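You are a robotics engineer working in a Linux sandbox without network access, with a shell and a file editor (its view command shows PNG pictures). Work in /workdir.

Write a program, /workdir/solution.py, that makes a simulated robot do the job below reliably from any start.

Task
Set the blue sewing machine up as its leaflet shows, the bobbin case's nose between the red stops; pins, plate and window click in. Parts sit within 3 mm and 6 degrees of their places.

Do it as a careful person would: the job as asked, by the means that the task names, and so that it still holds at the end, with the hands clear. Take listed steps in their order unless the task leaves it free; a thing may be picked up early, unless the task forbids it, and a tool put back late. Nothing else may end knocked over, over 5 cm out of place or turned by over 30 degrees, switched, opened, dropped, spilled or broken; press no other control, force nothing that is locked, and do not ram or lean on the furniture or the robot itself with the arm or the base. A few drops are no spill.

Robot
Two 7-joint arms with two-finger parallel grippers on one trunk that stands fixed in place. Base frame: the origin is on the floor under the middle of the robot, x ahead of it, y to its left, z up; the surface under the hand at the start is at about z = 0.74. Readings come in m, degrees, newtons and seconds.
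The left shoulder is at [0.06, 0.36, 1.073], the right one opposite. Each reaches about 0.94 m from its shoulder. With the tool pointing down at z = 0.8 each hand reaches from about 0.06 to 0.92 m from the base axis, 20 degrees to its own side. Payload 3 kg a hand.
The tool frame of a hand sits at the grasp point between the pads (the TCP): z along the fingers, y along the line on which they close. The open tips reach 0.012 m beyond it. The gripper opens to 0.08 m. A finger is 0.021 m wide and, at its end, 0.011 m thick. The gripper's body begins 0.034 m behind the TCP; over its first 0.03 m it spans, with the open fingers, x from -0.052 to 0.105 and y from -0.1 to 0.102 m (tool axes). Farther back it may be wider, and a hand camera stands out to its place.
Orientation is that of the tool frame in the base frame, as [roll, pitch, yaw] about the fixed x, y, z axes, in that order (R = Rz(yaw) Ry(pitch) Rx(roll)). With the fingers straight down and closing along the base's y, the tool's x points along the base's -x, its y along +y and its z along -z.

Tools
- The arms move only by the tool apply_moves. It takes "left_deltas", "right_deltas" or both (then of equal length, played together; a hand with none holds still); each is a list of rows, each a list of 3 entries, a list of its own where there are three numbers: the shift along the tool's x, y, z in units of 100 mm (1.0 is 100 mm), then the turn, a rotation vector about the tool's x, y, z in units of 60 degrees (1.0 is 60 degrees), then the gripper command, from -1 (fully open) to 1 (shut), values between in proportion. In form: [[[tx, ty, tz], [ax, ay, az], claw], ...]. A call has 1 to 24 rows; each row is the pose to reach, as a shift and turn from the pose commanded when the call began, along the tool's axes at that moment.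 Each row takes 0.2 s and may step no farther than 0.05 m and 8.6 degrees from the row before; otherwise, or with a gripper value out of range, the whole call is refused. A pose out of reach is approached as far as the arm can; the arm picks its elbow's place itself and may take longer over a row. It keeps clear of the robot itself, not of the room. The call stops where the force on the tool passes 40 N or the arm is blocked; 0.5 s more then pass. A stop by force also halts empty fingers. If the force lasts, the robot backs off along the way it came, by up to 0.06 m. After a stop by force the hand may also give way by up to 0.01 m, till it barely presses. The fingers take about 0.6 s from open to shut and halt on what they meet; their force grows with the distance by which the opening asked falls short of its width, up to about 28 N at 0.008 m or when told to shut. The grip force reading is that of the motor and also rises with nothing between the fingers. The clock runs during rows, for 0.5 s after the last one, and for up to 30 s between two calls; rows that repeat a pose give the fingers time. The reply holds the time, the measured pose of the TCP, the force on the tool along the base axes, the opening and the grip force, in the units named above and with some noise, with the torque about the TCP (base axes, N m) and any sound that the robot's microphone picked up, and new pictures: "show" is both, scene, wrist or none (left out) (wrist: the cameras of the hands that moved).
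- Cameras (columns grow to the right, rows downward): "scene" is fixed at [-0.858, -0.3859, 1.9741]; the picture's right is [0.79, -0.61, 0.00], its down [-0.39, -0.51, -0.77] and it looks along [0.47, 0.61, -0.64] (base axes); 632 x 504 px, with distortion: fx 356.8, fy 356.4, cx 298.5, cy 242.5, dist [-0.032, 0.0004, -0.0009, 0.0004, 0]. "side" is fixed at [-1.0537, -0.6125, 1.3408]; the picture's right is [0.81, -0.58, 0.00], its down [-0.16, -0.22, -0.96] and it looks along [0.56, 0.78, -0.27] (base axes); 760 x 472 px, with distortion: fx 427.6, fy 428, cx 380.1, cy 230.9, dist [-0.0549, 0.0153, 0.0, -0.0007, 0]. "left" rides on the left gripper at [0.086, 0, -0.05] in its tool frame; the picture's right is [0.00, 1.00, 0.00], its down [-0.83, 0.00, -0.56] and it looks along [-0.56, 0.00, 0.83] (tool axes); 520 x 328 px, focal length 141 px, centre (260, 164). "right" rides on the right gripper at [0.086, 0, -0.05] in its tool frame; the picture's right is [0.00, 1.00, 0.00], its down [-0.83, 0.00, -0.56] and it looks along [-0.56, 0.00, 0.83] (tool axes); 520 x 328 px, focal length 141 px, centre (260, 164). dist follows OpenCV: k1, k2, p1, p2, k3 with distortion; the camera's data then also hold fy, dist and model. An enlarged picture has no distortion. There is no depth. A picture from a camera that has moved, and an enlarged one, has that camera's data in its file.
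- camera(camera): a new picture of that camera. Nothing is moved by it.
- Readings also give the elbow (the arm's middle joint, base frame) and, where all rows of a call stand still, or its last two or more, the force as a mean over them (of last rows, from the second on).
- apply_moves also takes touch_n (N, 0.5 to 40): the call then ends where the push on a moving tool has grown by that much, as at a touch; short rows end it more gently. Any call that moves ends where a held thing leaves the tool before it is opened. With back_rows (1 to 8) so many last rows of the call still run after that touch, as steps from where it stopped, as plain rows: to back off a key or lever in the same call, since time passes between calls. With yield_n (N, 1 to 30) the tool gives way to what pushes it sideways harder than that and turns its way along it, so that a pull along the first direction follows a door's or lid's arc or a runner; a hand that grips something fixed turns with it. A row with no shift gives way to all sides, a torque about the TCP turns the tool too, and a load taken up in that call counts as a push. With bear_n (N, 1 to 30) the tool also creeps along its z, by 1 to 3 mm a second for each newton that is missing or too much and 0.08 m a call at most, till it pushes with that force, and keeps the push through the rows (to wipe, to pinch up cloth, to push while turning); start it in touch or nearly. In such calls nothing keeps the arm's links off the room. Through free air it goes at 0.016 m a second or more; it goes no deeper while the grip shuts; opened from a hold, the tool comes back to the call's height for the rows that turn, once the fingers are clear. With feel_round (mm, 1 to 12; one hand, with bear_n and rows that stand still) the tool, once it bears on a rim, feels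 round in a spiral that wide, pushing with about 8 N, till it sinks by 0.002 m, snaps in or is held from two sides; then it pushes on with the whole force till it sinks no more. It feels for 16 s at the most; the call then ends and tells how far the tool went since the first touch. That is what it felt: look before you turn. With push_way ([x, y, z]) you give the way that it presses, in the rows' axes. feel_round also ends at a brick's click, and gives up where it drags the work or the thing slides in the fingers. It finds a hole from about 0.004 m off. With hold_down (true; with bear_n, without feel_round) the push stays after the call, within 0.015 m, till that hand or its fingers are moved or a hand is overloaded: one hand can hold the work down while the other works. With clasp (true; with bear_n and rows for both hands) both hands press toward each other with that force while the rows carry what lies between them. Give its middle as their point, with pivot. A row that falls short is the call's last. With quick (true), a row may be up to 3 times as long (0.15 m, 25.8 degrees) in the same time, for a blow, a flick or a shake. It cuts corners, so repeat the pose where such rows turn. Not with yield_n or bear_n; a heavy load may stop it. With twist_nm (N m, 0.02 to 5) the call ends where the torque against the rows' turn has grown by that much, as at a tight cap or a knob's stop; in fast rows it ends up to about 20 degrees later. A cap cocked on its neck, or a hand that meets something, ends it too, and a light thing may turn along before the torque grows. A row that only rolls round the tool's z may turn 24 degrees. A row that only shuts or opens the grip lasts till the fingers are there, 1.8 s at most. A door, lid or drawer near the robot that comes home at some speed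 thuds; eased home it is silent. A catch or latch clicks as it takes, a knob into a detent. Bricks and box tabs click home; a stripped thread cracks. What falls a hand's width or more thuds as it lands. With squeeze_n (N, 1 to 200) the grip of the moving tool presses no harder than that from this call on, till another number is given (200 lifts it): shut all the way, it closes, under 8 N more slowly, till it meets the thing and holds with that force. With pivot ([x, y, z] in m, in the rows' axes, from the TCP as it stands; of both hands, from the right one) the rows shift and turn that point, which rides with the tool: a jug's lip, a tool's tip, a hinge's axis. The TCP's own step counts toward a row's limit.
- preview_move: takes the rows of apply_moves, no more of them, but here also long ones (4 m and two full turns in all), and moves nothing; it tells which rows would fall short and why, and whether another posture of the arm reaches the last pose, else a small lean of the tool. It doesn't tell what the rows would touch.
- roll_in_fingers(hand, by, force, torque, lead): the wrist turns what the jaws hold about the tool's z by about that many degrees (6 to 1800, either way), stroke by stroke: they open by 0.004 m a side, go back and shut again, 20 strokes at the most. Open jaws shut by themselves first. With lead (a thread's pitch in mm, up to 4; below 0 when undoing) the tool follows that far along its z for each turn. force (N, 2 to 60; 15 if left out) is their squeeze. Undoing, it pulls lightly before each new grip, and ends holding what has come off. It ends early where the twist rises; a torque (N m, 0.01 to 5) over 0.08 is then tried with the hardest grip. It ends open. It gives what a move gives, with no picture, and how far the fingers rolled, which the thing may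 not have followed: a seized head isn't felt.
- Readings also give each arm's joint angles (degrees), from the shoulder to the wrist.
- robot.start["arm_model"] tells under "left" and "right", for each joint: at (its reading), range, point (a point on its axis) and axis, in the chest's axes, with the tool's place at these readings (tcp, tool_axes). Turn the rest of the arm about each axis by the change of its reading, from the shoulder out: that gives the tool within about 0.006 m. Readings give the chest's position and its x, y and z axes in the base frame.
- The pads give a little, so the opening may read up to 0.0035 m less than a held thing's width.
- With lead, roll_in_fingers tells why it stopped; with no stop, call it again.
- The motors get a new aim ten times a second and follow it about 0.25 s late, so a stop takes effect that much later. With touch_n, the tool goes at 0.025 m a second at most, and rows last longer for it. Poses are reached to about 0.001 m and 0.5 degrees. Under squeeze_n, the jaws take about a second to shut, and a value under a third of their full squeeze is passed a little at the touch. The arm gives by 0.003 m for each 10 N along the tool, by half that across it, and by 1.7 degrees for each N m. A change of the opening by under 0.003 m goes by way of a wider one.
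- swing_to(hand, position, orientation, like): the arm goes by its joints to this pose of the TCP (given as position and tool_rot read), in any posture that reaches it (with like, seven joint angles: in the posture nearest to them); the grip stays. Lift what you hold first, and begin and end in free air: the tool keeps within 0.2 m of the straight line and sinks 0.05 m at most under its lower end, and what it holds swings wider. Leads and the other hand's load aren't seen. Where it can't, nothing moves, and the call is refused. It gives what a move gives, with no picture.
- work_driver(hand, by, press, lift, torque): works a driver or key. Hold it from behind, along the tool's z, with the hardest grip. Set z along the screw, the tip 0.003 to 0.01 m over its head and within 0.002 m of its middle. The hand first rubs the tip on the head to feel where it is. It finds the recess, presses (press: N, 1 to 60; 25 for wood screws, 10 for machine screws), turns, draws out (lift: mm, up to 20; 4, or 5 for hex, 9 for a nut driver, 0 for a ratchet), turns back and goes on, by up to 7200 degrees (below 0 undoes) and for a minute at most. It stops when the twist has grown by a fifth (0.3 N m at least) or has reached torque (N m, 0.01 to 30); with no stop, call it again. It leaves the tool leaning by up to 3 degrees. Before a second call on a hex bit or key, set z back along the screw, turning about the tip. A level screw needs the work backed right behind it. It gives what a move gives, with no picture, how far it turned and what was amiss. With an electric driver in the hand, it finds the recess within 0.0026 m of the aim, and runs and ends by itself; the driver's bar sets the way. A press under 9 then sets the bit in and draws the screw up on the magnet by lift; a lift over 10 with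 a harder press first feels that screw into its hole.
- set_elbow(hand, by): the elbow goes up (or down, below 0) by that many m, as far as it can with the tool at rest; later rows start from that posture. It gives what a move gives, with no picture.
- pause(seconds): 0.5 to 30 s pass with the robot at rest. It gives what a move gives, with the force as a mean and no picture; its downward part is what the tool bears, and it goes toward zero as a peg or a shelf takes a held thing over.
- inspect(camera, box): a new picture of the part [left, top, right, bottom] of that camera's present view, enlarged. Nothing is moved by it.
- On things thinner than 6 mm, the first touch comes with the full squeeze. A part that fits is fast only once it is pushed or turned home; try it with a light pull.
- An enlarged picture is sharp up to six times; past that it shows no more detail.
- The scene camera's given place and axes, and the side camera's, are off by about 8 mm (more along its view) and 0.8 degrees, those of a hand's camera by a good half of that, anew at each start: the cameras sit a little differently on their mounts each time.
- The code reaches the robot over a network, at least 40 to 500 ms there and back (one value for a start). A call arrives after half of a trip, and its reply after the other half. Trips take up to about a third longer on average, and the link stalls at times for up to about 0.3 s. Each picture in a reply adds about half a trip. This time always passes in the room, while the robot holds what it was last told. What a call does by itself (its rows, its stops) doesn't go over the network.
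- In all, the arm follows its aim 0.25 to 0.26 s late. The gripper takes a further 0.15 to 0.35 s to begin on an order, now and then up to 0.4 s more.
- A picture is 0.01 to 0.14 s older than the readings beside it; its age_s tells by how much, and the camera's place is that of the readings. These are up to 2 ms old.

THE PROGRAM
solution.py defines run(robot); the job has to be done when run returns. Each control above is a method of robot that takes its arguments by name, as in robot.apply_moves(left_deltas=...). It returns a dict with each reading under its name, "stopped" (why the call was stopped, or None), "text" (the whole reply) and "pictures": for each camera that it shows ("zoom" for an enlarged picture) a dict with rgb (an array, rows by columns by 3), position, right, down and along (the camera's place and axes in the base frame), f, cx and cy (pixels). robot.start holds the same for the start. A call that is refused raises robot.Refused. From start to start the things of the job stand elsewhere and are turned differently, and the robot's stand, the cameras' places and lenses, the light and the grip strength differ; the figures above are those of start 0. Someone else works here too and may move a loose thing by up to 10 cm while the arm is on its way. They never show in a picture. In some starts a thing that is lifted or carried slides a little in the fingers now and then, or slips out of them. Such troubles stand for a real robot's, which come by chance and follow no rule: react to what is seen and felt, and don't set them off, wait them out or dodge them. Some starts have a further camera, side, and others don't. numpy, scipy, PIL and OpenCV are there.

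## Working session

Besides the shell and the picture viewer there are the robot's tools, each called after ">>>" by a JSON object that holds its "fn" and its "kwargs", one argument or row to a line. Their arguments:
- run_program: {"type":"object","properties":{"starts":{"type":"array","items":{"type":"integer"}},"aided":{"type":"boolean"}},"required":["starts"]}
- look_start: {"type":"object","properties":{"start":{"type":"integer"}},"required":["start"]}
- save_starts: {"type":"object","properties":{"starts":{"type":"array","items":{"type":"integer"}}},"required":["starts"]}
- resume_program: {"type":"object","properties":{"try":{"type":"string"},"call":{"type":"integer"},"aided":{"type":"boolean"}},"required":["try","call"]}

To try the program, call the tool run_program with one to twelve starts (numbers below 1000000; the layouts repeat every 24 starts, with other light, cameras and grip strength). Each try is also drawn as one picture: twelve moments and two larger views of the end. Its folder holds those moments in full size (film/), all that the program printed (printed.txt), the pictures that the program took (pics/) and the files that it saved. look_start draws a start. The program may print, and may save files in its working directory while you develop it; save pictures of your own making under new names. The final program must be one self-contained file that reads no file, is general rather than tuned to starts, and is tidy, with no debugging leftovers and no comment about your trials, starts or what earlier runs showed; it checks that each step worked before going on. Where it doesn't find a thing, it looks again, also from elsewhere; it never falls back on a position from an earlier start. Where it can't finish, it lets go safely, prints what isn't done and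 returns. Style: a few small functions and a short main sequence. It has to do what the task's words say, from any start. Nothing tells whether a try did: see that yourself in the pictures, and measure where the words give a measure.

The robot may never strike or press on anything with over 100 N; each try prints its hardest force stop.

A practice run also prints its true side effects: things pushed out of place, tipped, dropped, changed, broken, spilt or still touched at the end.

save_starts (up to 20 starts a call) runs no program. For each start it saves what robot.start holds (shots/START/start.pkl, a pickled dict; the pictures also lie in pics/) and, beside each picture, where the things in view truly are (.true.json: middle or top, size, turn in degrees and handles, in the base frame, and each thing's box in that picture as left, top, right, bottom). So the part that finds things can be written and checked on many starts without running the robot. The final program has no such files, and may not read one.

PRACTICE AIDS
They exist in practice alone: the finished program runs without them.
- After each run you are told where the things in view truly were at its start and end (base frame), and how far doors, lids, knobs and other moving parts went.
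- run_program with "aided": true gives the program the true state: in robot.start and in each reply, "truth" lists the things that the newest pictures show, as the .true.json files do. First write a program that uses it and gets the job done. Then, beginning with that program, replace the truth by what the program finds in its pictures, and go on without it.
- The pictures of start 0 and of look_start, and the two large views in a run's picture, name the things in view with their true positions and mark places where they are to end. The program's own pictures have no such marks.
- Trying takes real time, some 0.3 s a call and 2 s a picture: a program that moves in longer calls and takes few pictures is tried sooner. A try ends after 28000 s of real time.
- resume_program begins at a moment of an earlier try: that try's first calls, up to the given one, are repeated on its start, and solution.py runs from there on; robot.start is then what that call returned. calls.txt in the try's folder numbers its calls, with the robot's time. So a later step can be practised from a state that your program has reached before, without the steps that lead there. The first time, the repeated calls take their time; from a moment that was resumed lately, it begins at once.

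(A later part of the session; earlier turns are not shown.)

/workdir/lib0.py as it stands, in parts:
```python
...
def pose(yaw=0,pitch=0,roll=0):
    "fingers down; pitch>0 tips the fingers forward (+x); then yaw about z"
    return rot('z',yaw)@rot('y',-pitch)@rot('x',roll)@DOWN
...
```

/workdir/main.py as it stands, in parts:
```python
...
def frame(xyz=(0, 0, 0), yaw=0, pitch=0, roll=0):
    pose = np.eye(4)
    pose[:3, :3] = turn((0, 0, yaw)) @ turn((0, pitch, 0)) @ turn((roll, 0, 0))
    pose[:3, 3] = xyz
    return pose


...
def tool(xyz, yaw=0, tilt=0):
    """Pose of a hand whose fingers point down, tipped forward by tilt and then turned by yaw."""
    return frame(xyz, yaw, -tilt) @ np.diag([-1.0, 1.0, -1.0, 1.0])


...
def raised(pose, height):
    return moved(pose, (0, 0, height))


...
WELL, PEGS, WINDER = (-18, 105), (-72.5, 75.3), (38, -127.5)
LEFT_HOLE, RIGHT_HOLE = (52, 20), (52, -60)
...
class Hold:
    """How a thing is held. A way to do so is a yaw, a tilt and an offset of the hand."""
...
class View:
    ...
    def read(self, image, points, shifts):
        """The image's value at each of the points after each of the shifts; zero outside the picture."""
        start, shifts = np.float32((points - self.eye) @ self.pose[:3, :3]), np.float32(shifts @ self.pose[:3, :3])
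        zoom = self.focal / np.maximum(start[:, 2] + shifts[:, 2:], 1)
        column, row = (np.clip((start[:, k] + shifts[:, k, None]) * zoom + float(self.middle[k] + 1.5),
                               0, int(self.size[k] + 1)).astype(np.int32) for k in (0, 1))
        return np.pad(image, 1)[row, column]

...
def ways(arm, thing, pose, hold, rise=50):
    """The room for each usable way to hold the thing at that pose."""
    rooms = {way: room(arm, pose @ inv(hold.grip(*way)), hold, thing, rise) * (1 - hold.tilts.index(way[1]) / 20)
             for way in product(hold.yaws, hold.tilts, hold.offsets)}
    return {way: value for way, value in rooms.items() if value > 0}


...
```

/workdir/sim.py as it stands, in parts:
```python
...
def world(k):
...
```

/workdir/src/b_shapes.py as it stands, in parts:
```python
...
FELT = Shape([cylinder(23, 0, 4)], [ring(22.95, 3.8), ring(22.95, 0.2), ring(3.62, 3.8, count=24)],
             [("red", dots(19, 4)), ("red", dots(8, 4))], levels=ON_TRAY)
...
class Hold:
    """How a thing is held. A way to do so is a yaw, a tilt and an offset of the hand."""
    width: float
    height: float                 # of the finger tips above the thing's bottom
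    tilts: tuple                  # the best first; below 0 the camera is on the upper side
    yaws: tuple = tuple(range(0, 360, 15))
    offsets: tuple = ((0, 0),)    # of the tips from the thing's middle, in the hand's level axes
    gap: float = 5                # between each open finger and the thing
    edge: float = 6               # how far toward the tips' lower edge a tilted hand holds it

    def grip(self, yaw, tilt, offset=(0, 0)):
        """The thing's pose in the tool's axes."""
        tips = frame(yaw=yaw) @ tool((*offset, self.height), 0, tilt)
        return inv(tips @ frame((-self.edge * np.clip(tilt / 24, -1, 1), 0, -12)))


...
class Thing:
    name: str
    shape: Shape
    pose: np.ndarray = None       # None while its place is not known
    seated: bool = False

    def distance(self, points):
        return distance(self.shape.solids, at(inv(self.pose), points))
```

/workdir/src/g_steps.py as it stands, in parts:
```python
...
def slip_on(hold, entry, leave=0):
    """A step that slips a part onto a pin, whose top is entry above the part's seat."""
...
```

```bash
cd /workdir; cat src/f_handle.py src/g_steps.py
```

```text
# ---------------------------------------------------------------- choosing a grip

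def room(arm, hand, hold, thing, rise):
    """How well the arm can come down to that pose, with open fingers round the thing; under 0 if it can't."""
    reach = min(arm.spare_reach(hand), arm.spare_reach(raised(hand, rise)) + 3)
    gap = 12
    for up in (0, rise / 2, rise) if reach > 0 else ():
        gap = min(gap, arm.clearance(raised(hand, up), hold.width + 2 * hold.gap, [thing]))
        if gap < 0:
            return gap
    return gap * min(1, reach / 40)


def ways(arm, thing, pose, hold, rise=50):
    """The room for each usable way to hold the thing at that pose."""
    rooms = {way: room(arm, pose @ inv(hold.grip(*way)), hold, thing, rise) * (1 - hold.tilts.index(way[1]) / 20)
             for way in product(hold.yaws, hold.tilts, hold.offsets)}
    return {way: value for way, value in rooms.items() if value > 0}


def pairs(here, there, shape):
    """Ways to take a thing here and to leave it there with one grip, the roomiest first."""
    found = [(a, b) for a, b in product(here, there) if a[1:] == b[1:] and (a[0] - b[0]) % (shape.period or 1) == 0]
    return sorted(found, key=lambda pair: 1 / here[pair[0]] + 1 / there[pair[1]])


def free_places(things, thing):
    """Poses in which the thing can stand on the table for a while, the handiest first."""
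    others = [other for other in things if other is not thing and other.pose is not None]
    for x, y in sorted(product(range(-150, 100, 40), range(-30, 500, 40)), key=lambda p: norm(np.subtract(p, (-150, 130)))):
        pose = things[0].pose @ frame((x, y, 0))
        if min(other.distance(at(pose, thing.shape.points)).min() for other in others) > 20:
            yield pose


# ---------------------------------------------------------------- picking up

def middle(thing):
    return at(thing.pose, (0, 0, thing.shape.height / 2))


def measure(arm, thing, span=10, others=()):
    """The thing's pose from a close picture, if it is within span of its noted one."""
    shape = thing.shape
    view = arm.look(middle(thing), max(shape.radius, shape.height / 2) + span)
    for pose in search(view, shape, thing.pose, (span, span, 0), (-6, -3, 0, 3, 6) if shape.period else (0,), 1, 1, others):
        pose = refine([view], shape, pose, (3, 3, 0, 0, 0, 5 * bool(shape.period)), others)
        print("  measure", thing.name, (pose - thing.pose)[:3, 3], round(heading(inv(thing.pose) @ pose), 1), round(agreement(view, shape, pose, others), 2))
        if agreement(view, shape, pose, others) > 0.5:
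            return pose


def lookout(hand, thing):
    """A pose, turned like that hand, from which the camera sees all of the thing from above."""
    camera = hand @ CAMERA
    away = max(150, 2.8 * thing.shape.radius) + thing.shape.height / 2
    return moved(hand, middle(thing) - away * unit(camera[:3, 2] - (0, 0, 0.9)) - camera[:3, 3])


def close_on(arm, thing, hold, grip):
    arm.set_opening(0)
    print("  width", arm.width)
    if abs(arm.width + 1 - hold.width) > 4:
        arm.set_opening(hold.width + 2 * hold.gap)
        raise Trouble(f"the fingers missed the {thing.name}")
    arm.held, arm.grip = thing, inv(arm.pose) @ thing.pose
    arm.grip[1, 3] = grip[1, 3]


def grasp(arm, thing, hold, grip):
    """Measures the thing's place, comes down on it, closes the fingers and lifts it."""
    pose = measure(arm, thing)
    if pose is None:
        raise Trouble(f"the {thing.name} is not where it was")
    thing.pose = pose
    hand, clear = pose @ inv(grip), thing.shape.height - hold.height + 8
    arm.reach(raised(hand, clear + 20))
    if measure(arm, thing, 3) is None:
        raise Trouble(f"the {thing.name} is not where it was")
    if arm.touch(hand, 4, 3) and (arm.pose - hand)[2, 3] > 2:
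        raise Trouble(f"the fingers met something above the {thing.name}")
    arm.settle(hand, 0.7, 1)
    close_on(arm, thing, hold, grip)
    arm.go(raised(arm.pose, 40))


def pick(arm, thing, hold, there, least=0):
    """Takes the thing in a way that suits one of the ways there. Tells whether the arm could get at it."""
    here = {way: value for way, value in ways(arm, thing, thing.pose, hold).items() if value > least}
    best = {}
    for way, later in pairs(here, there, thing.shape):
        best.setdefault(way, later)
    for way, later in islice(best.items(), 4):
        hand = thing.pose @ inv(hold.grip(*way))
        arm.other.park()
        arm.opening = hold.width + 2 * hold.gap
        if any(arm.travel(pose, [hand]) for pose in (lookout(hand, thing), raised(hand, thing.shape.height + 50))):
            print(" ", arm.side, "way", way, round(here[way], 1), later, round(there[later], 1))
            thing.pose = thing.pose @ frame(yaw=way[0] - later[0])
            grasp(arm, thing, hold, hold.grip(*later))
            return True
    return False


def fetch(arm, thing, hold, there):
    """Gets the thing into the arm's hand. If need be, either hand first sets it where the arm can grip it so."""
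    if pick(arm, thing, hold, there, 3):
        return
    loose = replace(hold, tilts=(0, 15, -15, 27, -27, 40, -40, 50, -50))
    helper = max(arm, arm.other, key=lambda a: max(ways(a, thing, thing.pose, loose).values(), default=0))
    places = (place for place in free_places(arm.things, thing)
              if any(max(rooms[way] for way, _ in found) > 3 for rooms in [ways(arm, thing, place, hold)]
                     if (found := pairs(rooms, there, thing.shape))))
    for place in islice(places, 4):
        if pick(helper, thing, loose, ways(helper, thing, place, loose)):
            put_down(helper, place)
            break
    if not pick(arm, thing, hold, there):
        raise Trouble(f"neither hand can get at the {thing.name}")


def hand_over(giver, hold, grip):
    """Passes the held thing to the other hand, in the air in front of the robot."""
    thing, taker = giver.held, giver.other
    meeting = tool((500, 0, giver.things[0].pose[2, 3] + 330), -90 * taker.sign, 45)
    giver.reach(meeting @ grip @ inv(giver.grip))
    check_grip(giver)
    taker.opening = hold.width + 20
    hand = thing.pose @ inv(grip)
    taker.reach(hand @ frame((0, 0, -90)))
    taker.go(hand @ frame((0, 0, -25)))
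    taker.touch(hand, 4, 3)
    taker.settle(hand, 0.7, 1)
    close_on(taker, thing, hold, grip)
    giver.held = None
    giver.set_opening(hold.width + 20)
    giver.go(giver.pose @ frame((0, 0, -90)))
    giver.park()


# ---------------------------------------------------------------- putting down

def check_grip(arm):
    """Looks at the thing in the fingers, and notes how it sits there if it has slid."""
    thing, shape, half = arm.held, arm.held.shape, arm.width / 2 + 0.5
    view = arm.look(middle(thing), max(24, shape.radius + 10, shape.height / 2 + 10))
    pads = [Thing("", Shape([box(-9, 9, half, half + 15, -34, 12), box(-9, 9, -half - 15, -half, -34, 12)]), arm.pose)]
    noted = agreement(view, shape, thing.pose, pads)
    best = best_fit(view, shape, thing.pose, arm.pose, pads)
    change = inv(thing.pose) @ best
    shift = norm(view.project(at(best, shape.points)) - view.project(at(thing.pose, shape.points)), axis=1).mean() / view.scale(middle(thing))
    print("  held", round(arm.width, 1), "agree", round(noted, 2), round(agreement(view, shape, best, pads), 2), "shift", round(shift, 2), (best - thing.pose)[:3, 3], turn_vector(change))
    if shift > 0.5 and agreement(view, shape, best, pads) > noted + 0.05:
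        thing.pose, arm.grip = best, inv(arm.pose) @ best


def best_fit(view, shape, pose, hand, others):
    """The pose that fits the view best, among those into which a thing can slide between the fingers of that hand."""
    pivot = hand @ frame((0, 0, 9))
    starts = [pose]
    for pitch in (0, -10, 10):
        turned = pivot @ frame(pitch=pitch) @ inv(pivot) @ pose
        starts += search(view, shape, turned, (6, 0, 6), step=0.75, count=1, others=others, axes=hand)
    fits = [refine([view], shape, start, (2, 0.3, 2, 0, 4, 0), others, axes=pivot) for start in starts]
    return max(fits, key=lambda fit: agreement(view, shape, fit, others) - 0.01 * norm((fit - pose)[:3, 3]))


def above(arm, seat):
    return (arm.held.pose - seat)[2, 3]


def lower(arm, seat, entry, leave):
    """Brings the held thing to entry above its seat, then down to leave; feels for the way in if it catches."""
    hand = seat @ inv(arm.grip)
    arm.reach(raised(hand, entry + 18), [hand])
    check_grip(arm)
    hand = seat @ inv(arm.grip)
    arm.touch(raised(hand, entry), 3, 4)
    arm.settle(raised(hand, entry))
    for width in (3, 5, None):
        if not arm.touch(raised(arm.pose, max(leave - above(arm, seat), -8)), 3) and above(arm, seat) > leave + 1:
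            arm.touch(raised(arm.pose, leave - above(arm, seat)), 4, 3)
        print("  lowered", (arm.pose - hand)[:3, 3])
        if above(arm, seat) < leave + 2.5:
            return
        if width:
            arm.feel_round(width, 8)
    raise Trouble(f"the {arm.held.name} does not go in")


def let_go(arm, pose, gap, rise=35):
    """Opens the fingers by gap a side and draws them up."""
    arm.set_opening(arm.width + 1 + 2 * gap)
    arm.held.pose, arm.held = pose, None
    arm.go(raised(arm.pose, rise), step=15)


def put_down(arm, place):
    shape = arm.held.shape
    arm.reach(raised(place @ inv(arm.grip), 25))
    check_grip(arm)
    hand = place @ inv(arm.grip)
    arm.touch(raised(hand, 4), 3, 4)
    arm.touch(raised(hand, -3), 2)
    print("  put down", (arm.pose - hand)[:3, 3])
    let_go(arm, place, 5, shape.height + 25)


def press(arm, point, force, opening=0, tilt=27):
    """Presses on the point with the finger tips, rubbing if it stands proud. Gives how far it still does."""
    arm.opening = opening
    hand = tool(point, 0, tilt) @ frame((-10.5 * np.clip(tilt / 15, -1, 1), 0, -12))
    arm.reach(raised(hand, 28))
    arm.touch(raised(hand, 8), 3, 4)
    arm.touch(raised(hand, -6), force)
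    print("  pressed", (arm.pose - hand)[:3, 3], arm.clicks)
    height = (arm.pose - hand)[2, 3]
    arm.go(raised(arm.pose, 30))
    return height


# ---------------------------------------------------------------- the steps

CAMERA_UP = (-35, -27, -45)
INTO_WELL = {(0, 27, (0, 0)): 12}


def fit_hook(arm, hook, seat):
    fetch(arm, hook, Hold(42, 6.5, (27,), gap=4), INTO_WELL)
    lower(arm, seat, 18, 9.5)
    let_go(arm, seat, 1.5)
    press(arm, at(seat, (0, 0, 11)), 3, 14)


def fit_case(arm, case, seat):
    fetch(arm, case, Hold(30, 7.5, (27,), (0, 15, 30, 330, 345, 150, 165, 180, 195, 210), gap=4), INTO_WELL)
    lower(arm, seat, 11, 2)
    let_go(arm, seat, 2.5)
    press(arm, at(seat, (0, 0, 11.5)), 3, 8)


def fit_wound_bobbin(arm, bobbin, seat):
    fetch(arm, bobbin, Hold(20.4, 7, (27,)), INTO_WELL)
    lower(arm, seat, 11, 3)
    let_go(arm, seat, 3)
    press(arm, at(seat, (0, 0, 11.7)), 3)


def fit_plate(arm, plate, seat):
    """One finger goes into the plate's hole, the other onto its short edge."""
    hold = Hold(25, 2.5, (27,), (0, 180), ((0, 28), (0, -28)), 4)
    fetch(arm, plate, hold, {(0, 27, offset): 12 for offset in hold.offsets})
    lower(arm, seat, 8, 4.5)
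    let_go(arm, seat, 2)
    press(arm, at(seat, (-20, 0, 5)), 8)


def fit_window(arm, window, seat):
    fetch(arm, window, Hold(22, 5.5, (27,), (0, 180)), INTO_WELL)
    lower(arm, seat, 6, -1)
    let_go(arm, seat, 4)
    press(arm, at(seat, (0, 0, 10)), 8)


def fit_attachment(arm, attachment, seat):
    """It goes onto the pegs leaning forward, since the hand would else meet the machine's arm."""
    hold = Hold(42.3, 44, (0, 10), (90, 270), ((30, 0), (40, 0)))
    fetch(arm, attachment, hold, {(270, 10, (40, 0)): 12, (270, 0, (30, 0)): 12})
    lower(arm, seat @ frame((-1, 0, 0), 0, -10), 14, 3.5)
    let_go(arm, seat, 12, 25)
    press(arm, at(seat, (0, 0, 52)), 6)


def fit_pin(arm, pin, seat):
    """The other hand draws it out of the block by its top; this one takes it near its foot."""
    top, low = Hold(6, 82, (40, 30), gap=8), Hold(6, 30, (60,), offsets=((5, 0),))
    there = ways(arm, pin, seat, low, 38)
    way = max(there, key=there.get)
    if not pick(arm.other, pin, top, {((way[0] + 180) % 360, tilt, (0, 0)): 12 for tilt in top.tilts}):
        raise Trouble(f"the {pin.name} is out of reach")
    hand_over(arm.other, low, low.grip(*way))
    lower(arm, seat, 21, 3)
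    let_go(arm, seat, 6, 80)
    press(arm, at(seat, (0, 0, 94)), 10, tilt=10)


def slip_on(hold, entry, leave=0):
    """A step that slips a part onto a pin, whose top is entry above the part's seat."""
    def step(arm, part, seat):
        fetch(arm, part, hold, ways(arm, part, raised(seat, 4), hold, entry + 17))
        lower(arm, seat, entry + 3, leave)
        let_go(arm, seat, 4, max(entry, part.shape.height) - hold.height + 15)
        measure(arm, part, 4)
    return step


def plan(left, right):
    """The leaflet's steps: the part, how it is fitted, by which arm, and its seat in the machine's axes."""
    fit_felt = slip_on(Hold(46, 2.4, (-45,), gap=4, edge=8), 76, 1)
    on_felt = MACHINE_TOP + 4
    return [("hook", fit_hook, left, (*WELL, WELL_FLOOR)),
            ("bobbin case", fit_case, left, (*WELL, WELL_FLOOR + 4)),
            ("wound bobbin", fit_wound_bobbin, left, (*WELL, WELL_FLOOR + 6.8)),
            ("plate", fit_plate, left, (*WELL, LEDGE)),
            ("window", fit_window, left, (*WELL, LEDGE + 2.5)),
            ("attachment", fit_attachment, left, (*PEGS, BASE_TOP + 1.5)),
            ("right pin", fit_pin, right, (*RIGHT_HOLE, MACHINE_TOP - 18)),
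            ("left pin", fit_pin, right, (*LEFT_HOLE, MACHINE_TOP - 18)),
            ("left felt", fit_felt, right, (*LEFT_HOLE, MACHINE_TOP)),
            ("right felt", fit_felt, right, (*RIGHT_HOLE, MACHINE_TOP)),
            ("spool", slip_on(Hold(27, 32, CAMERA_UP), 72), right, (*RIGHT_HOLE, on_felt)),
            ("cone", slip_on(Hold(28, 78, CAMERA_UP), 72), right, (*LEFT_HOLE, on_felt)),
            ("bare bobbin", slip_on(Hold(20.4, 5, CAMERA_UP), 16), right, (*WINDER, MACHINE_TOP + 2.3)),
            ("spool holder", slip_on(Hold(16, 6.5, CAMERA_UP), 15.5), right, (*RIGHT_HOLE, on_felt + 56.5))]
```

```bash
cd /workdir; cat build.sh devlog.py d1.py d2.py dbg.py show.py sim.py; ls runs ck; cat shots/0/pics/*scene*.true.json | head -150
```

```text
#!/bin/bash
cd /workdir; cat src/*.py > main.py; cat main.py ${@} > solution.py; python3 -m py_compile solution.py
import pickle as _pk
np.set_printoptions(suppress=True, linewidth=170, precision=2)
class Spy:
    "logs every picture with its readings"
    def __init__(s, r): s.r, s.n, s.start, s.Refused, s.last = r, 0, r.start, r.Refused, r.start
    def __getattr__(s, name):
        def call(**kw):
            rep = getattr(s.r, name)(**kw); s.n += 1
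            if 'left_position' in rep: s.last = rep
            for k, p in rep.get('pictures', {}).items():
                _pk.dump(dict(p, cam=kw.get('camera', k), rep={a: b for a, b in s.last.items() if a != 'pictures'}), open(f'p{s.n:04d}.pkl', 'wb'))
            note = ' / '.join(l for l in rep['text'].split('\n') if not l.startswith(('clock', 'left_', 'right_', 'chest', 'left joints', 'right joints')))
            if name not in ('inspect', 'camera') and note and not (note.startswith('stopped in row') and 'as much as was asked' in note) and not (name == 'preview_move' and 'short' not in note): print(f'   [{s.n}] ' + note.replace('the force on the tool changed by as much as was asked', 'touch').split('; the commanded')[0][:200])
            return rep
        return call
def dump(name, robot, *state):
    left, right = state[:2]
    left.robot = right.robot = None
    _pk.dump(state, open(f"/workdir/ck/{name}.pkl", "wb"))
    left.robot = right.robot = robot
    print("checkpoint", name, robot.n)
def restore(name, robot):
    state = _pk.load(open(f"/workdir/ck/{name}.pkl", "rb"))
    for arm in state[:2]: arm.robot = robot; arm.note(robot.start)
    return state
import sys as _sys, types as _types
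_m = _sys.modules.setdefault('sol', _types.ModuleType('sol'))
for _c in (Arm, Thing, Shape, Hold): _c.__module__ = 'sol'; setattr(_m, _c.__name__, _c)
SHAPES = {k: v for k, v in globals().items() if isinstance(v, Shape)}
Shape.__reduce__ = lambda s: (_shape, ([k for k, v in SHAPES.items() if v is s][0],))
def _shape(k): return SHAPES[k]
_shape.__module__ = 'sol'; _m._shape = _shape
def run(robot):
    robot = Spy(robot)
    left, right, T = restore('s0_rightpin', robot)
    M = T['machine'].pose
    left.park(); right.park()
    for name, step, arm, seat in plan(left, right)[8:]:
        print('==', name, robot.n)
        step(arm, T[name], M @ frame(seat))
        dump('s0_' + name.replace(' ', ''), robot, left, right, T)
"dev helpers"
import pickle,cv2,numpy as np
from main import *
def metre_mount(f):
    m=np.load(f); return np.r_[m[:3]*1000,np.degrees(m[3:])]
def draw(view,items,scale=2,flip=True,label=None):
    im=np.clip(view.rgb,0,255).astype(np.uint8)[...,::-1]
    im=cv2.resize(im,None,fx=scale,fy=scale,interpolation=cv2.INTER_CUBIC)
    for shape,pose in items:
        e=outline(view,shape,pose)
        for u,v in (view.project(at(pose,e[:,:3]))+.5)*scale-.5:
            if abs(u)<1e4 and abs(v)<1e4: cv2.circle(im,(int(u*16),int(v*16)),12,(0,255,0),-1,cv2.LINE_AA,4)
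    if flip: im=im[::-1,::-1].copy()
    if label: cv2.putText(im,label,(3,14),0,.5,(0,255,255),1)
    return im
def tile(ims,cols,out='v/a.png'):
    ims=list(ims)
    while len(ims)%cols: ims.append(ims[0]*0)
    cv2.imwrite(out,np.vstack([np.hstack(ims[i:i+cols]) for i in range(0,len(ims),cols)]))
def load_pic(run,n):
    import json,glob
    f=glob.glob(f'{run}/pics/{n:03d}_*.json')[0]
    d=json.load(open(f)); d['rgb']=cv2.imread(f[:-5]+'.png')[...,::-1]
    return d
import glob
np.set_printoptions(suppress=True,linewidth=170,precision=2)
LAY=pickle.load(open('/workdir/layouts.pkl','rb'))
def pics(run):
    return [dict(pickle.load(open(f,'rb')),n=int(f[-8:-4])) for f in sorted(glob.glob(run+'/p[0-9]*.pkl'))]
def tcp(p):
    k=p['cam']; r,pp,y=p['rep'][k+'_tool_rot']; return frame(1000*np.array(p['rep'][k+'_position']),y,pp,r)
def V(p,m=np.zeros(6)): return View(p,tcp(p),m)
def state(name):
    import sys,types,main
    m=sys.modules.setdefault('sol',types.ModuleType('sol'))
    for c in ('Arm','Thing','Shape','Hold'): setattr(m,c,getattr(main,c))
    m._shape=lambda k:getattr(main,k)
    return pickle.load(open(f'/workdir/ck/{name}.pkl','rb'))
import sys
from dbg import *
P=pics(sys.argv[1]); sel=[int(a) for a in sys.argv[2:]]
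P=[p for p in P if not sel or p['n'] in sel]
ims=[]
for p in P:
    im=cv2.resize(p['rgb'][::-1,::-1,::-1],(520,328)); cv2.putText(im,f"{p['n']} {p['cam']}",(3,14),0,.5,(0,255,255),1); ims.append(im)
tile(ims,3 if len(ims)>2 else len(ims))
"offline layouts for the planner"
from dbg import *
import main
S0=pickle.load(open('/workdir/shots/0/start.pkl','rb'))
class Fake: start=S0
NM={'rotary hook':('hook',HOOK),'bobbin case':('case',CASE),'wound bobbin':('wound',WOUND_BOBBIN),'bare bobbin':('bare',BARE_BOBBIN),'flat-bed attachment':('attachment',ATTACHMENT),'sewing cone':('cone',CONE),'thread spool':('spool',SPOOL),'spool holder':('holder',HOLDER),'hook plate':('plate',PLATE),'spool pin':('pin',PIN),'spool felt':('felt',FELT),'bobbin window':('window',WINDOW)}
def world(k):
    m,th=LAY[k]; M=frame((*np.array(m)*1000,740))
    things=[Thing('machine',MACHINE,M),Thing('leaflet',LEAFLET,M)]; T={t.name:t for t in things}
    for t in th:
        n,s=NM[t['name']]
        if n in T: n+='2'
        c=np.array(t['centre'][:2])*1000; P=frame((*c,t['foot_top_z'][0]*1000),t['yaw']+90)
        if s is CASE: P=P@frame((-5.5,0,0)) 
        T[n]=Thing(n,s,P); things.append(T[n])
    p=T['plate'].pose
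    T['tray']=Thing('tray',TRAY,frame(p[:3,3]-(0,0,13)-90*p[:3,1]*np.sign(p[1,1]),heading(p))); things.append(T['tray'])
    a=T['pin'].pose
    T['block']=Thing('block',PIN_BLOCK,a@frame((0,-27.5,-6)) if 'pin2' not in T else frame((a[:3,3]+T['pin2'].pose[:3,3])/2-(0,0,6),heading(a))); things.append(T['block'])
    return Arm(Fake,'left',things),Arm(Fake,'right',things),T
ck:
s0_att.pkl
s0_att_held.pkl
s0_case.pkl
s0_heldpin0.pkl
s0_hook.pkl
s0_pin0.pkl
s0_plate.pkl
s0_rightpin.pkl
s0_survey.pkl
s0_window.pkl
s0_wound.pkl

runs:
003_start0
004_start0
005_start0
006_start0
007_start0
008_start0
009_start0
009_start1
009_start2
009_start3
010_start1
010_start3
010_start4
010_start5
010_start6
010_start7
010_start8
010_start9
011_start0
012_start0
013_start0
014_start0
015_start0
016_start0
017_start0
018_start0
019_start0
020_start0
021_start0
022_start0
023_start0
{"time_s": 0.0, "things": [{"name": "rotary hook", "centre": [0.564, 0.068, 0.746], "size": [0.042, 0.042, 0.011], "yaw": -2.0, "tilt": 0, "foot_top_z": [0.74, 0.751], "box": [472, 270, 482, 277]}, {"name": "bobbin case", "centre": [0.568, 0.171, 0.746], "size": [0.03, 0.041, 0.012], "yaw": 163.0, "tilt": 0, "foot_top_z": [0.74, 0.752], "box": [454, 258, 462, 264]}, {"name": "wound bobbin", "centre": [0.561, 0.228, 0.746], "size": [0.02, 0.02, 0.012], "yaw": -105.0, "tilt": 0, "foot_top_z": [0.74, 0.752]}, {"name": "bare bobbin", "centre": [0.564, 0.324, 0.746], "size": [0.02, 0.02, 0.012], "yaw": -115.0, "tilt": 0, "foot_top_z": [0.74, 0.752]}, {"name": "flat-bed attachment", "centre": [0.812, 0.263, 0.766], "size": [0.156, 0.042, 0.052], "yaw": 92.0, "tilt": 0, "foot_top_z": [0.74, 0.792], "box": [455, 219, 488, 243]}, {"name": "spool felt", "centre": [0.69, 0.18, 0.755], "size": [0.046, 0.046, 0.004], "yaw":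 -90.0, "tilt": 0, "foot_top_z": [0.753, 0.757], "box": [467, 247, 476, 253]}, {"name": "spool felt", "centre": [0.69, 0.11, 0.755], "size": [0.046, 0.046, 0.004], "yaw": -90.0, "tilt": 0, "foot_top_z": [0.753, 0.757], "box": [479, 254, 489, 260]}, {"name": "sewing cone", "centre": [0.804, 0.398, 0.788], "size": [0.04, 0.038, 0.095], "yaw": 13.0, "tilt": 0, "foot_top_z": [0.74, 0.835], "box": [444, 209, 455, 226]}, {"name": "thread spool", "centre": [0.712, 0.015, 0.768], "size": [0.029, 0.029, 0.056], "yaw": 77.0, "tilt": 0, "foot_top_z": [0.74, 0.796], "box": [500, 257, 510, 270]}, {"name": "spool holder", "centre": [0.63, 0.004, 0.746], "size": [0.034, 0.034, 0.013], "yaw": -112.0, "tilt": 0, "foot_top_z": [0.74, 0.753], "box": [492, 272, 500, 279]}, {"name": "hook plate", "centre": [0.69, 0.315, 0.755], "size": [0.082, 0.053, 0.005], "yaw": -90.0, "tilt": 0, "foot_top_z": [0.753, 0.758], "box": [440, 231, 459, 242]}, {"name": "bobbin window", "centre": [0.69, 0.235, 0.758], "size": [0.034, 0.034, 0.01], "yaw": -90.0, "tilt": 0, "foot_top_z": [0.753, 0.763]}, {"name": "spool pin", "centre": [0.837, 0.102, 0.793], "size": [0.009, 0.009, 0.094], "yaw": -86.0, "tilt": 0, "foot_top_z": [0.746, 0.84]}, {"name": "spool pin", "centre": [0.84, 0.047, 0.793], "size": [0.009, 0.009, 0.094], "yaw": -86.0, "tilt": 0, "foot_top_z": [0.746, 0.84]}, {"name": "blue sewing machine stitch dial", "centre": [0.665, -0.312, 0.875], "moves": "turns", "axis": [1.0, 0.0, 0.0], "pivot": [0.673, -0.312, 0.875], "now": 0.0, "shut_open": [0.0, 240.0]}, {"name": "blue sewing machine handwheel", "centre": [0.708, -0.374, 0.925], "moves": "turns", "axis": [0.0, -1.0, 0.0], "pivot": [0.708, -0.364, 0.925], "now": 0.0, "shut_open": [0.0, 360.0]}]}
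```

```bash
cd /workdir; ls start0/pics v pics | head -80; cat runs/023_start0/printed.txt | tail -40; ls runs/023_start0 runs/023_start0/film
```

```text
pics:

start0/pics:
000_left.json
000_left.png
000_right.json
000_right.png
000_scene.json
000_scene.png
000_side.json
000_side.png

v:
a.png
b.png
c.png
leaf.png
  swung left [-6.6, -8.2, -1.0, 117.7, -0.4, 70.3, -7.3] [-0.3  -0.3  -0.22]
  swung right [-7.0, -8.1, -0.7, 117.7, -0.3, 70.5, -7.6] [-0.5  -0.2  -0.42]
== left felt 6
   [7] right hand would fall short: row 8 (row 8: joint 6 at its end (1 is at the shoulder); short by 0.005 m and 0.0 degrees; another posture of the arm reaches the last pose)
   [8] right hand would fall short: row 8 (row 8: joint 6 at its end (1 is at the shoulder); short by 0.006 m and 0.0 degrees; another posture of the arm reaches the last pose)
   [9] right hand would fall short: row 6, 7, 8 (row 6: joint 7 at its end (1 is at the shoulder); short by 0.012 m and 35.0 degrees; another posture of the arm reaches the last pose)
   [10] right hand would fall short: row 6, 7, 8 (row 6: joint 7 at its end (1 is at the shoulder); short by 0.013 m and 39.0 degrees; another posture of the arm reaches the last pose)
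  right way (150, -45, (0, 0)) 5.6 (90, -45, (0, 0)) 4.6
  measure left felt [-0.02  0.55  0.  ] 0.0 0.92
  measure left felt [ 0.28 -0.16  0.  ] 0.0 0.87
   [20] stopped in row 2 (right hand): the held thing left the tool
  width 0.0
Traceback (most recent call last):
  File "solution.py", line 1071, in run
    step(arm, T[name], M @ frame(seat))
    ~~~~^^^^^^^^^^^^^^^^^^^^^^^^^^^^^^^
  File "solution.py", line 1005, in step
    fetch(arm, part, hold, ways(arm, part, raised(seat, 4), hold, entry + 17))
    ~~~~~^^^^^^^^^^^^^^^^^^^^^^^^^^^^^^^^^^^^^^^^^^^^^^^^^^^^^^^^^^^^^^^^^^^^^
  File "solution.py", line 822, in fetch
    if pick(arm, thing, hold, there, 3):
       ~~~~^^^^^^^^^^^^^^^^^^^^^^^^^^^^
  File "solution.py", line 815, in pick
    grasp(arm, thing, hold, hold.grip(*later))
    ~~~~~^^^^^^^^^^^^^^^^^^^^^^^^^^^^^^^^^^^^^
  File "solution.py", line 798, in grasp
    close_on(arm, thing, hold, grip)
    ~~~~~~~~^^^^^^^^^^^^^^^^^^^^^^^^
  File "solution.py", line 780, in close_on
    raise Trouble(f"the fingers missed the {thing.name}")
<run_path>.Trouble: the fingers missed the left felt
runs/023_start0:
calls.txt
film
film.png
p0014.pkl
p0017.pkl
pics
printed.txt
solution.py

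runs/023_start0/film:
00_507s.png
01_507s.png
02_507s.png
03_535s.png
04_535s.png
05_535s.png
06_535s.png
07_535s.png
08_535s.png
09_547s.png
10_547s.png
11_547s.png
```

View /workdir/start0/pics/000_scene.png

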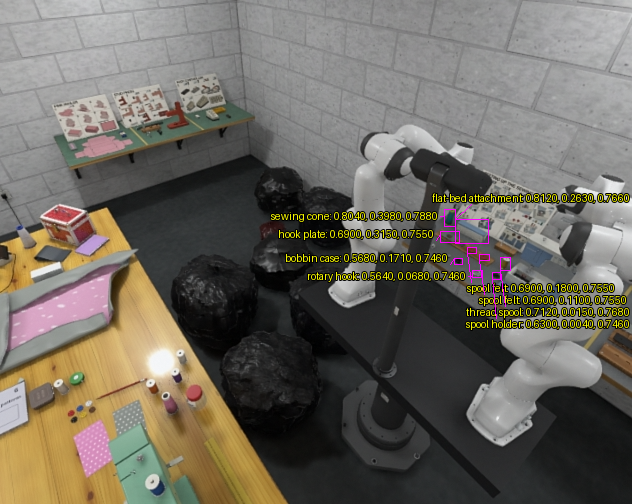

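View /workdir/v/leaf.png

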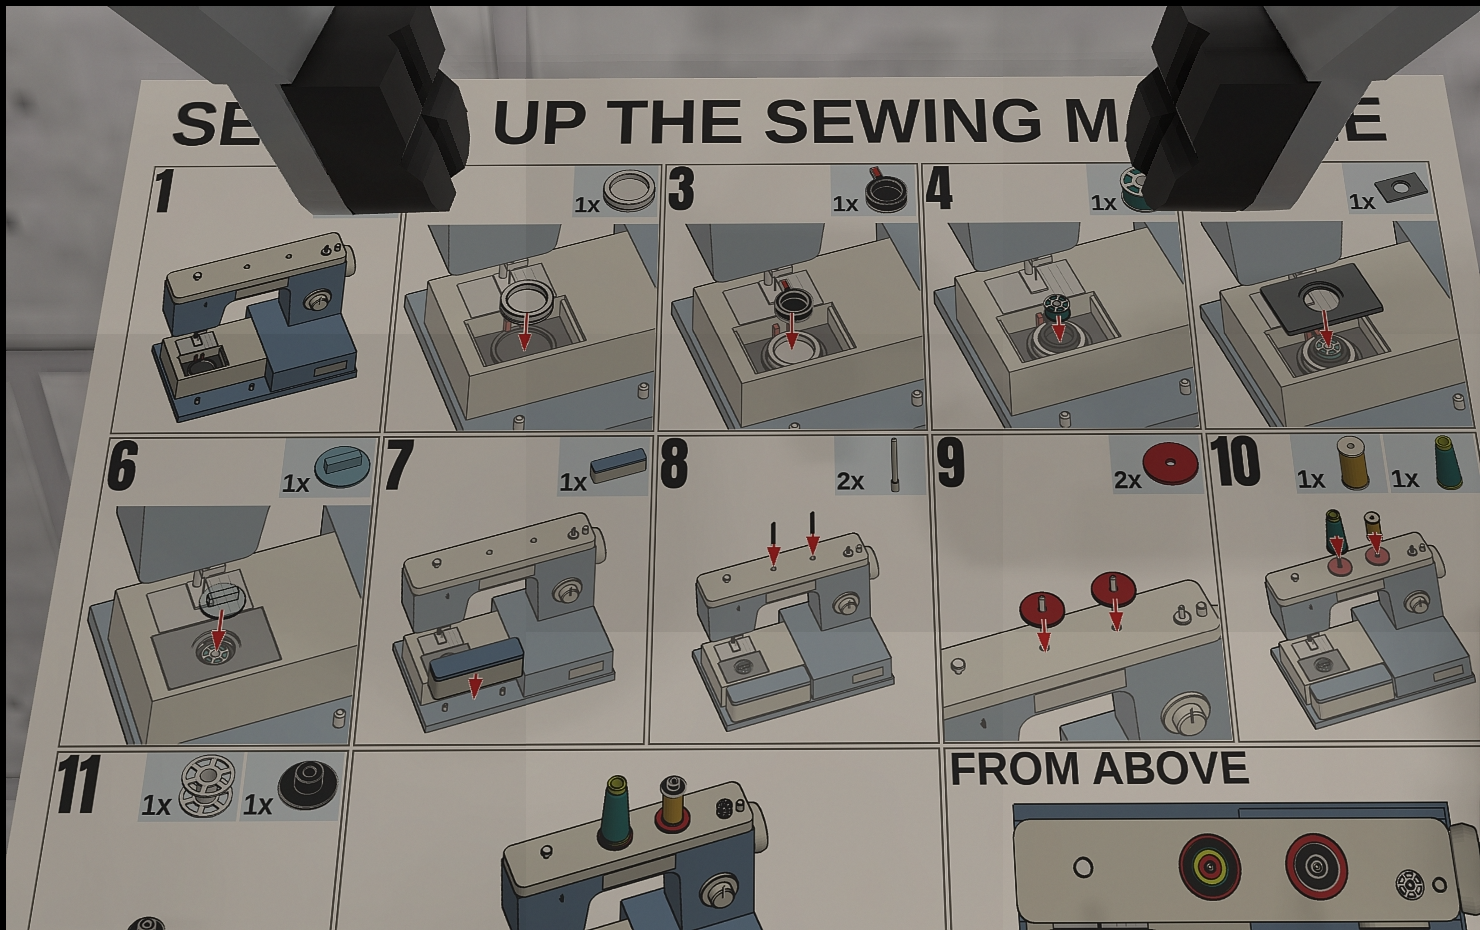

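```bash
cd /workdir; python3 show.py runs/023_start0; cat runs/021_start0/printed.txt | tail -40
```

```text
   [57] right hand would fall short: row 6, 7, 8 (row 6: joint 1, 7 at its end (1 is at the shoulder); short by 0.021 m and 95.0 degrees; another posture of the arm reaches the last pose)
   [58] right hand would fall short: row 6, 7, 8 (row 6: joint 1 at its end (1 is at the shoulder); short by 0.062 m and 267.0 degrees; another posture of the arm reaches the last pose)
   [59] right hand would fall short: row 7, 8, 9, 10 (row 7: joint 1, 7 at its end (1 is at the shoulder); short by 0.022 m and 99.0 degrees; another posture of the arm reaches the last pose)
   [60] right hand would fall short: row 7, 8, 9, 10 (row 7: joint 1, 7 at its end (1 is at the shoulder); short by 0.02 m and 91.0 degrees; another posture of the arm reaches the last pose)
   [61] right hand would fall short: row 6, 7, 8 (row 6: joint 1, 7 at its end (1 is at the shoulder); short by 0.027 m and 111.0 degrees; another posture of the arm reaches the last pose)
   [62] right hand would fall short: row 7, 8, 9, 10 (row 7: joint 1, 7 at its end (1 is at the shoulder); short by 0.027 m and 111.0 degrees; another posture of the arm reaches the last pose)
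   [63] right hand would fall short: row 6, 7, 8 (row 6: joint 1, 7 at its end (1 is at the shoulder); short by 0.021 m and 95.0 degrees; another posture of the arm reaches the last pose)
   [64] right hand would fall short: row 6, 7, 8 (row 6: joint 1 at its end (1 is at the shoulder); short by 0.062 m and 267.0 degrees; another posture of the arm reaches the last pose)
   [65] right hand would fall short: row 7, 8, 9, 10 (row 7: joint 1, 7 at its end (1 is at the shoulder); short by 0.022 m and 99.0 degrees; another posture of the arm reaches the last pose)
   [66] right hand would fall short: row 7, 8, 9, 10 (row 7: joint 1, 7 at its end (1 is at the shoulder); short by 0.02 m and 91.0 degrees; another posture of the arm reaches the last pose)
  left way (45, 15, (0, 0)) 5.1 (0, 15, (0, 0)) 11.4
  measure left felt [0.1  0.25 0.  ] -0.0 0.92
  measure left felt [ 0.33 -0.04  0.  ] -0.0 0.84
  width 43.6
  held width 43.6
  put down [ 0.16 -0.31 -0.3 ]
  right way (135, -45, (0, 0)) 9.7 (90, -45, (0, 0)) 0.5
  measure left felt [-1.87 -1.26  0.  ] -0.0 0.98
  measure left felt [ 0.25 -0.04  0.  ] -0.0 0.93
  width 43.5
  held width 43.5
  lowered [-0.26 -0.31 74.9 ]
   [104] the right tool went since the first touch: [-0.0023, 0.0001, -0.0002]
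  lowered [-2.06 -0.21 74.5 ]
   [106] the right tool went since the first touch: [0.0046, -0.0022, -0.0002]
  lowered [ 2.04 -1.71 74.9 ]
Traceback (most recent call last):
  File "solution.py", line 1031, in run
    step(arm, T[name], M @ frame(seat))
    ~~~~^^^^^^^^^^^^^^^^^^^^^^^^^^^^^^^
  File "solution.py", line 964, in step
    lower(arm, seat, entry + 3, leave)
    ~~~~~^^^^^^^^^^^^^^^^^^^^^^^^^^^^^
  File "solution.py", line 861, in lower
    raise Trouble(f"the {arm.held.name} does not go in")
<run_path>.Trouble: the left felt does not go in
```

View /workdir/v/a.png

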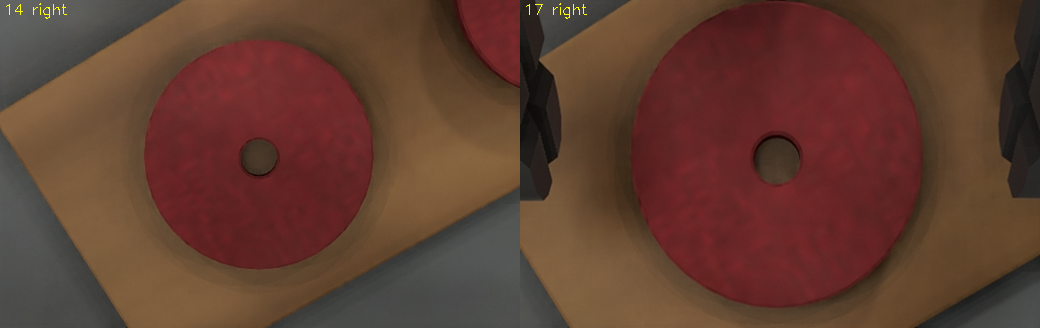

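```bash
cd /workdir; ./build.sh; cat > t12.py <<'E'
from sim import *
import sys
for k in range(24):
    L,R,T=world(k); M=T['machine'].pose
    th=L.things
    for n in ('hook','case','wound','plate','window'): th.remove(T[n])
    T['attachment'].pose=M@frame((*PEGS,19.5))
    T['pin'].pose=M@frame((*LEFT_HOLE,222)); T['pin2'].pose=M@frame((*RIGHT_HOLE,222))
    out=[]
    for n in ('felt','felt2'):
        f=T[n]; s=f"{n} {f.pose[:2,3].round()}"
        for t in (0,-15,-27,-45,-55,45):
            h=Hold(46,-3.2,(t,),gap=4,edge=9)
            w=ways(R,f,f.pose,h); s+=f" {t}:{max(w.values(),default=0):.0f}"
        out.append(s)
    s=''
    for t in (0,-10,-15,-27,-45):
        h=Hold(46,-3.2,(t,),gap=4,edge=9)
        w=ways(R,T['felt'],M@frame((*LEFT_HOLE,240+45)),h,50); s+=f" {t}:{max(w.values(),default=0):.0f}"
    print(k,M[:2,3].round(),'|'.join(out),'| seat',s)
E
time python3 t12.py
```

```text
0 [ 658. -200.] felt [690. 180.] 0:0 -15:0 -27:1 -45:1 -55:1 45:0|felt2 [690. 110.] 0:0 -15:1 -27:1 -45:1 -55:1 45:0 | seat  0:12 -10:12 -15:12 -27:12 -45:12
1 [ 658. -300.] felt [693. 119.] 0:0 -15:1 -27:1 -45:1 -55:1 45:0|felt2 [692.  49.] 0:2 -15:1 -27:1 -45:1 -55:1 45:0 | seat  0:12 -10:12 -15:12 -27:12 -45:12
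2 [ 658. -200.] felt [696. 197.] 0:0 -15:0 -27:0 -45:1 -55:1 45:0|felt2 [696. 127.] 0:0 -15:0 -27:1 -45:1 -55:1 45:0 | seat  0:12 -10:12 -15:12 -27:12 -45:12
3 [ 658. -150.] felt [682. 254.] 0:0 -15:0 -27:0 -45:0 -55:0 45:0|felt2 [685. 184.] 0:0 -15:0 -27:1 -45:1 -55:1 45:0 | seat  0:12 -10:12 -15:12 -27:12 -45:12
4 [ 658. -200.] felt [687. 179.] 0:0 -15:0 -27:1 -45:1 -55:1 45:0|felt2 [685. 109.] 0:0 -15:1 -27:1 -45:1 -55:1 45:0 | seat  0:12 -10:12 -15:12 -27:12 -45:12
5 [ 708. -250.] felt [734. 174.] 0:0 -15:0 -27:0 -45:0 -55:0 45:0|felt2 [729. 104.] 0:0 -15:0 -27:1 -45:1 -55:1 45:0 | seat  0:12 -10:12 -15:12 -27:12 -45:12
6 [ 758. -150.] felt [778. 231.] 0:0 -15:0 -27:0 -45:0 -55:0 45:0|felt2 [768. 161.] 0:0 -15:0 -27:0 -45:0 -55:0 45:0 | seat  0:0 -10:6 -15:11 -27:12 -45:12
7 [ 708. -200.] felt [732. 185.] 0:0 -15:0 -27:0 -45:0 -55:0 45:0|felt2 [726. 116.] 0:0 -15:0 -27:1 -45:1 -55:1 45:0 | seat  0:12 -10:12 -15:12 -27:12 -45:12
8 [ 658. -150.] felt [712. 230.] 0:0 -15:0 -27:0 -45:0 -55:0 45:0|felt2 [712. 160.] 0:0 -15:0 -27:1 -45:1 -55:0 45:0 | seat  0:12 -10:12 -15:12 -27:12 -45:12
9 [ 658. -200.] felt [687. 153.] 0:0 -15:0 -27:1 -45:1 -55:1 45:0|felt2 [686.  83.] 0:1 -15:1 -27:1 -45:1 -55:1 45:0 | seat  0:12 -10:12 -15:12 -27:12 -45:12
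10 [ 708. -150.] felt [728. 260.] 0:0 -15:0 -27:0 -45:0 -55:0 45:0|felt2 [728. 190.] 0:0 -15:0 -27:0 -45:0 -55:0 45:0 | seat  0:9 -10:12 -15:12 -27:12 -45:12
11 [ 658. -200.] felt [697. 224.] 0:0 -15:0 -27:0 -45:0 -55:0 45:0|felt2 [708. 155.] 0:0 -15:0 -27:1 -45:1 -55:1 45:0 | seat  0:12 -10:12 -15:12 -27:12 -45:12
12 [ 708. -200.] felt [745. 184.] 0:0 -15:0 -27:0 -45:0 -55:0 45:0|felt2 [744. 114.] 0:0 -15:0 -27:1 -45:1 -55:1 45:0 | seat  0:12 -10:12 -15:12 -27:12 -45:12
13 [ 658. -250.] felt [691.  80.] 0:1 -15:1 -27:1 -45:1 -55:1 45:0|felt2 [684.  11.] 0:2 -15:1 -27:1 -45:1 -55:1 45:0 | seat  0:12 -10:12 -15:12 -27:12 -45:12Traceback (most recent call last):
  File "/workdir/t12.py", line 8, in <module>
    T['pin'].pose=M@frame((*LEFT_HOLE,222)); T['pin2'].pose=M@frame((*RIGHT_HOLE,222))
                                             ~^^^^^^^^
KeyError: 'pin2'

real	1m6.902s
user	1m6.058s
sys	0m0.270s
```

```bash
cd /workdir; python3 - <<'E'
import re
p='src/b_shapes.py'; s=open(p).read()
s=s.replace("height: float                 # of the finger tips above the thing's bottom","height: float                 # of the fingers' lowest corner above the thing's bottom")
s=s.replace("""        tips = frame(yaw=yaw) @ tool((*offset, self.height), 0, tilt)
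        return inv(tips @ frame((-self.edge * np.clip(tilt / 24, -1, 1), 0, -12)))
""","""        edge = self.edge * np.clip(tilt / 24, -1, 1)
        height = self.height + (10.5 - abs(edge)) * abs(np.sin(np.radians(tilt)))
        return inv(frame(yaw=yaw) @ tool((*offset, height), 0, tilt) @ frame((-edge, 0, -12)))
""")
s=s.replace("    seated: bool = False\n","")
open(p,'w').write(s)
p='src/g_steps.py'; s=open(p).read()
for a,b in (("Hold(42, 6.5,","Hold(42, 4.5,"),("Hold(30, 7.5,","Hold(30, 5.5,"),("Hold(20.4, 7,","Hold(20.4, 5,"),("Hold(25, 2.5,","Hold(25, 0.5,"),("Hold(22, 5.5,","Hold(22, 3.5,"),("Hold(42.3, 44,","Hold(42.3, 42.6,"),("Hold(6, 82,","Hold(6, 79,"),("Hold(6, 30,","Hold(6, 26,"),("Hold(27, 32,","Hold(27, 30,"),("Hold(28, 78,","Hold(28, 75,"),("Hold(20.4, 5, CAM","Hold(20.4, 2.4, CAM"),("Hold(16, 6.5,","Hold(16, 3.9,")):
    assert a in s,a
    s=s.replace(a,b)
s=s.replace("slip_on(Hold(46, 2.4, (-45,), gap=4, edge=8), 76, 1)","slip_on(Hold(46, 0.3, (0, -5, -10), gap=4), 76, 34)")
s=s.replace("ways(arm, part, raised(seat, 4), hold, entry + 17))","ways(arm, part, raised(seat, leave + 8), hold, entry + 13 - leave))")
s=s.replace("max(entry, part.shape.height) - hold.height + 15)","max(entry, part.shape.height) - hold.height - leave + 15)")
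open(p,'w').write(s)
p='src/f_handle.py'; s=open(p).read()
s=s.replace("loose = replace(hold, tilts=(0, 15, -15, 27, -27, 40, -40, 50, -50))","loose = hold if thing.shape is FELT else replace(hold, tilts=(0, 15, -15, 27, -27, 40, -40, 50, -50))")
open(p,'w').write(s)
E
sed -i 's/^    M = T.*/    M = T["machine"].pose/' d2.py; ./build.sh devlog.py d1.py d2.py; cat d2.py
```

```text
def run(robot):
    robot = Spy(robot)
    left, right, T = restore('s0_rightpin', robot)
    M = T["machine"].pose
    left.park(); right.park()
    for name, step, arm, seat in plan(left, right)[8:]:
        print('==', name, robot.n)
        step(arm, T[name], M @ frame(seat))
        dump('s0_' + name.replace(' ', ''), robot, left, right, T)
```

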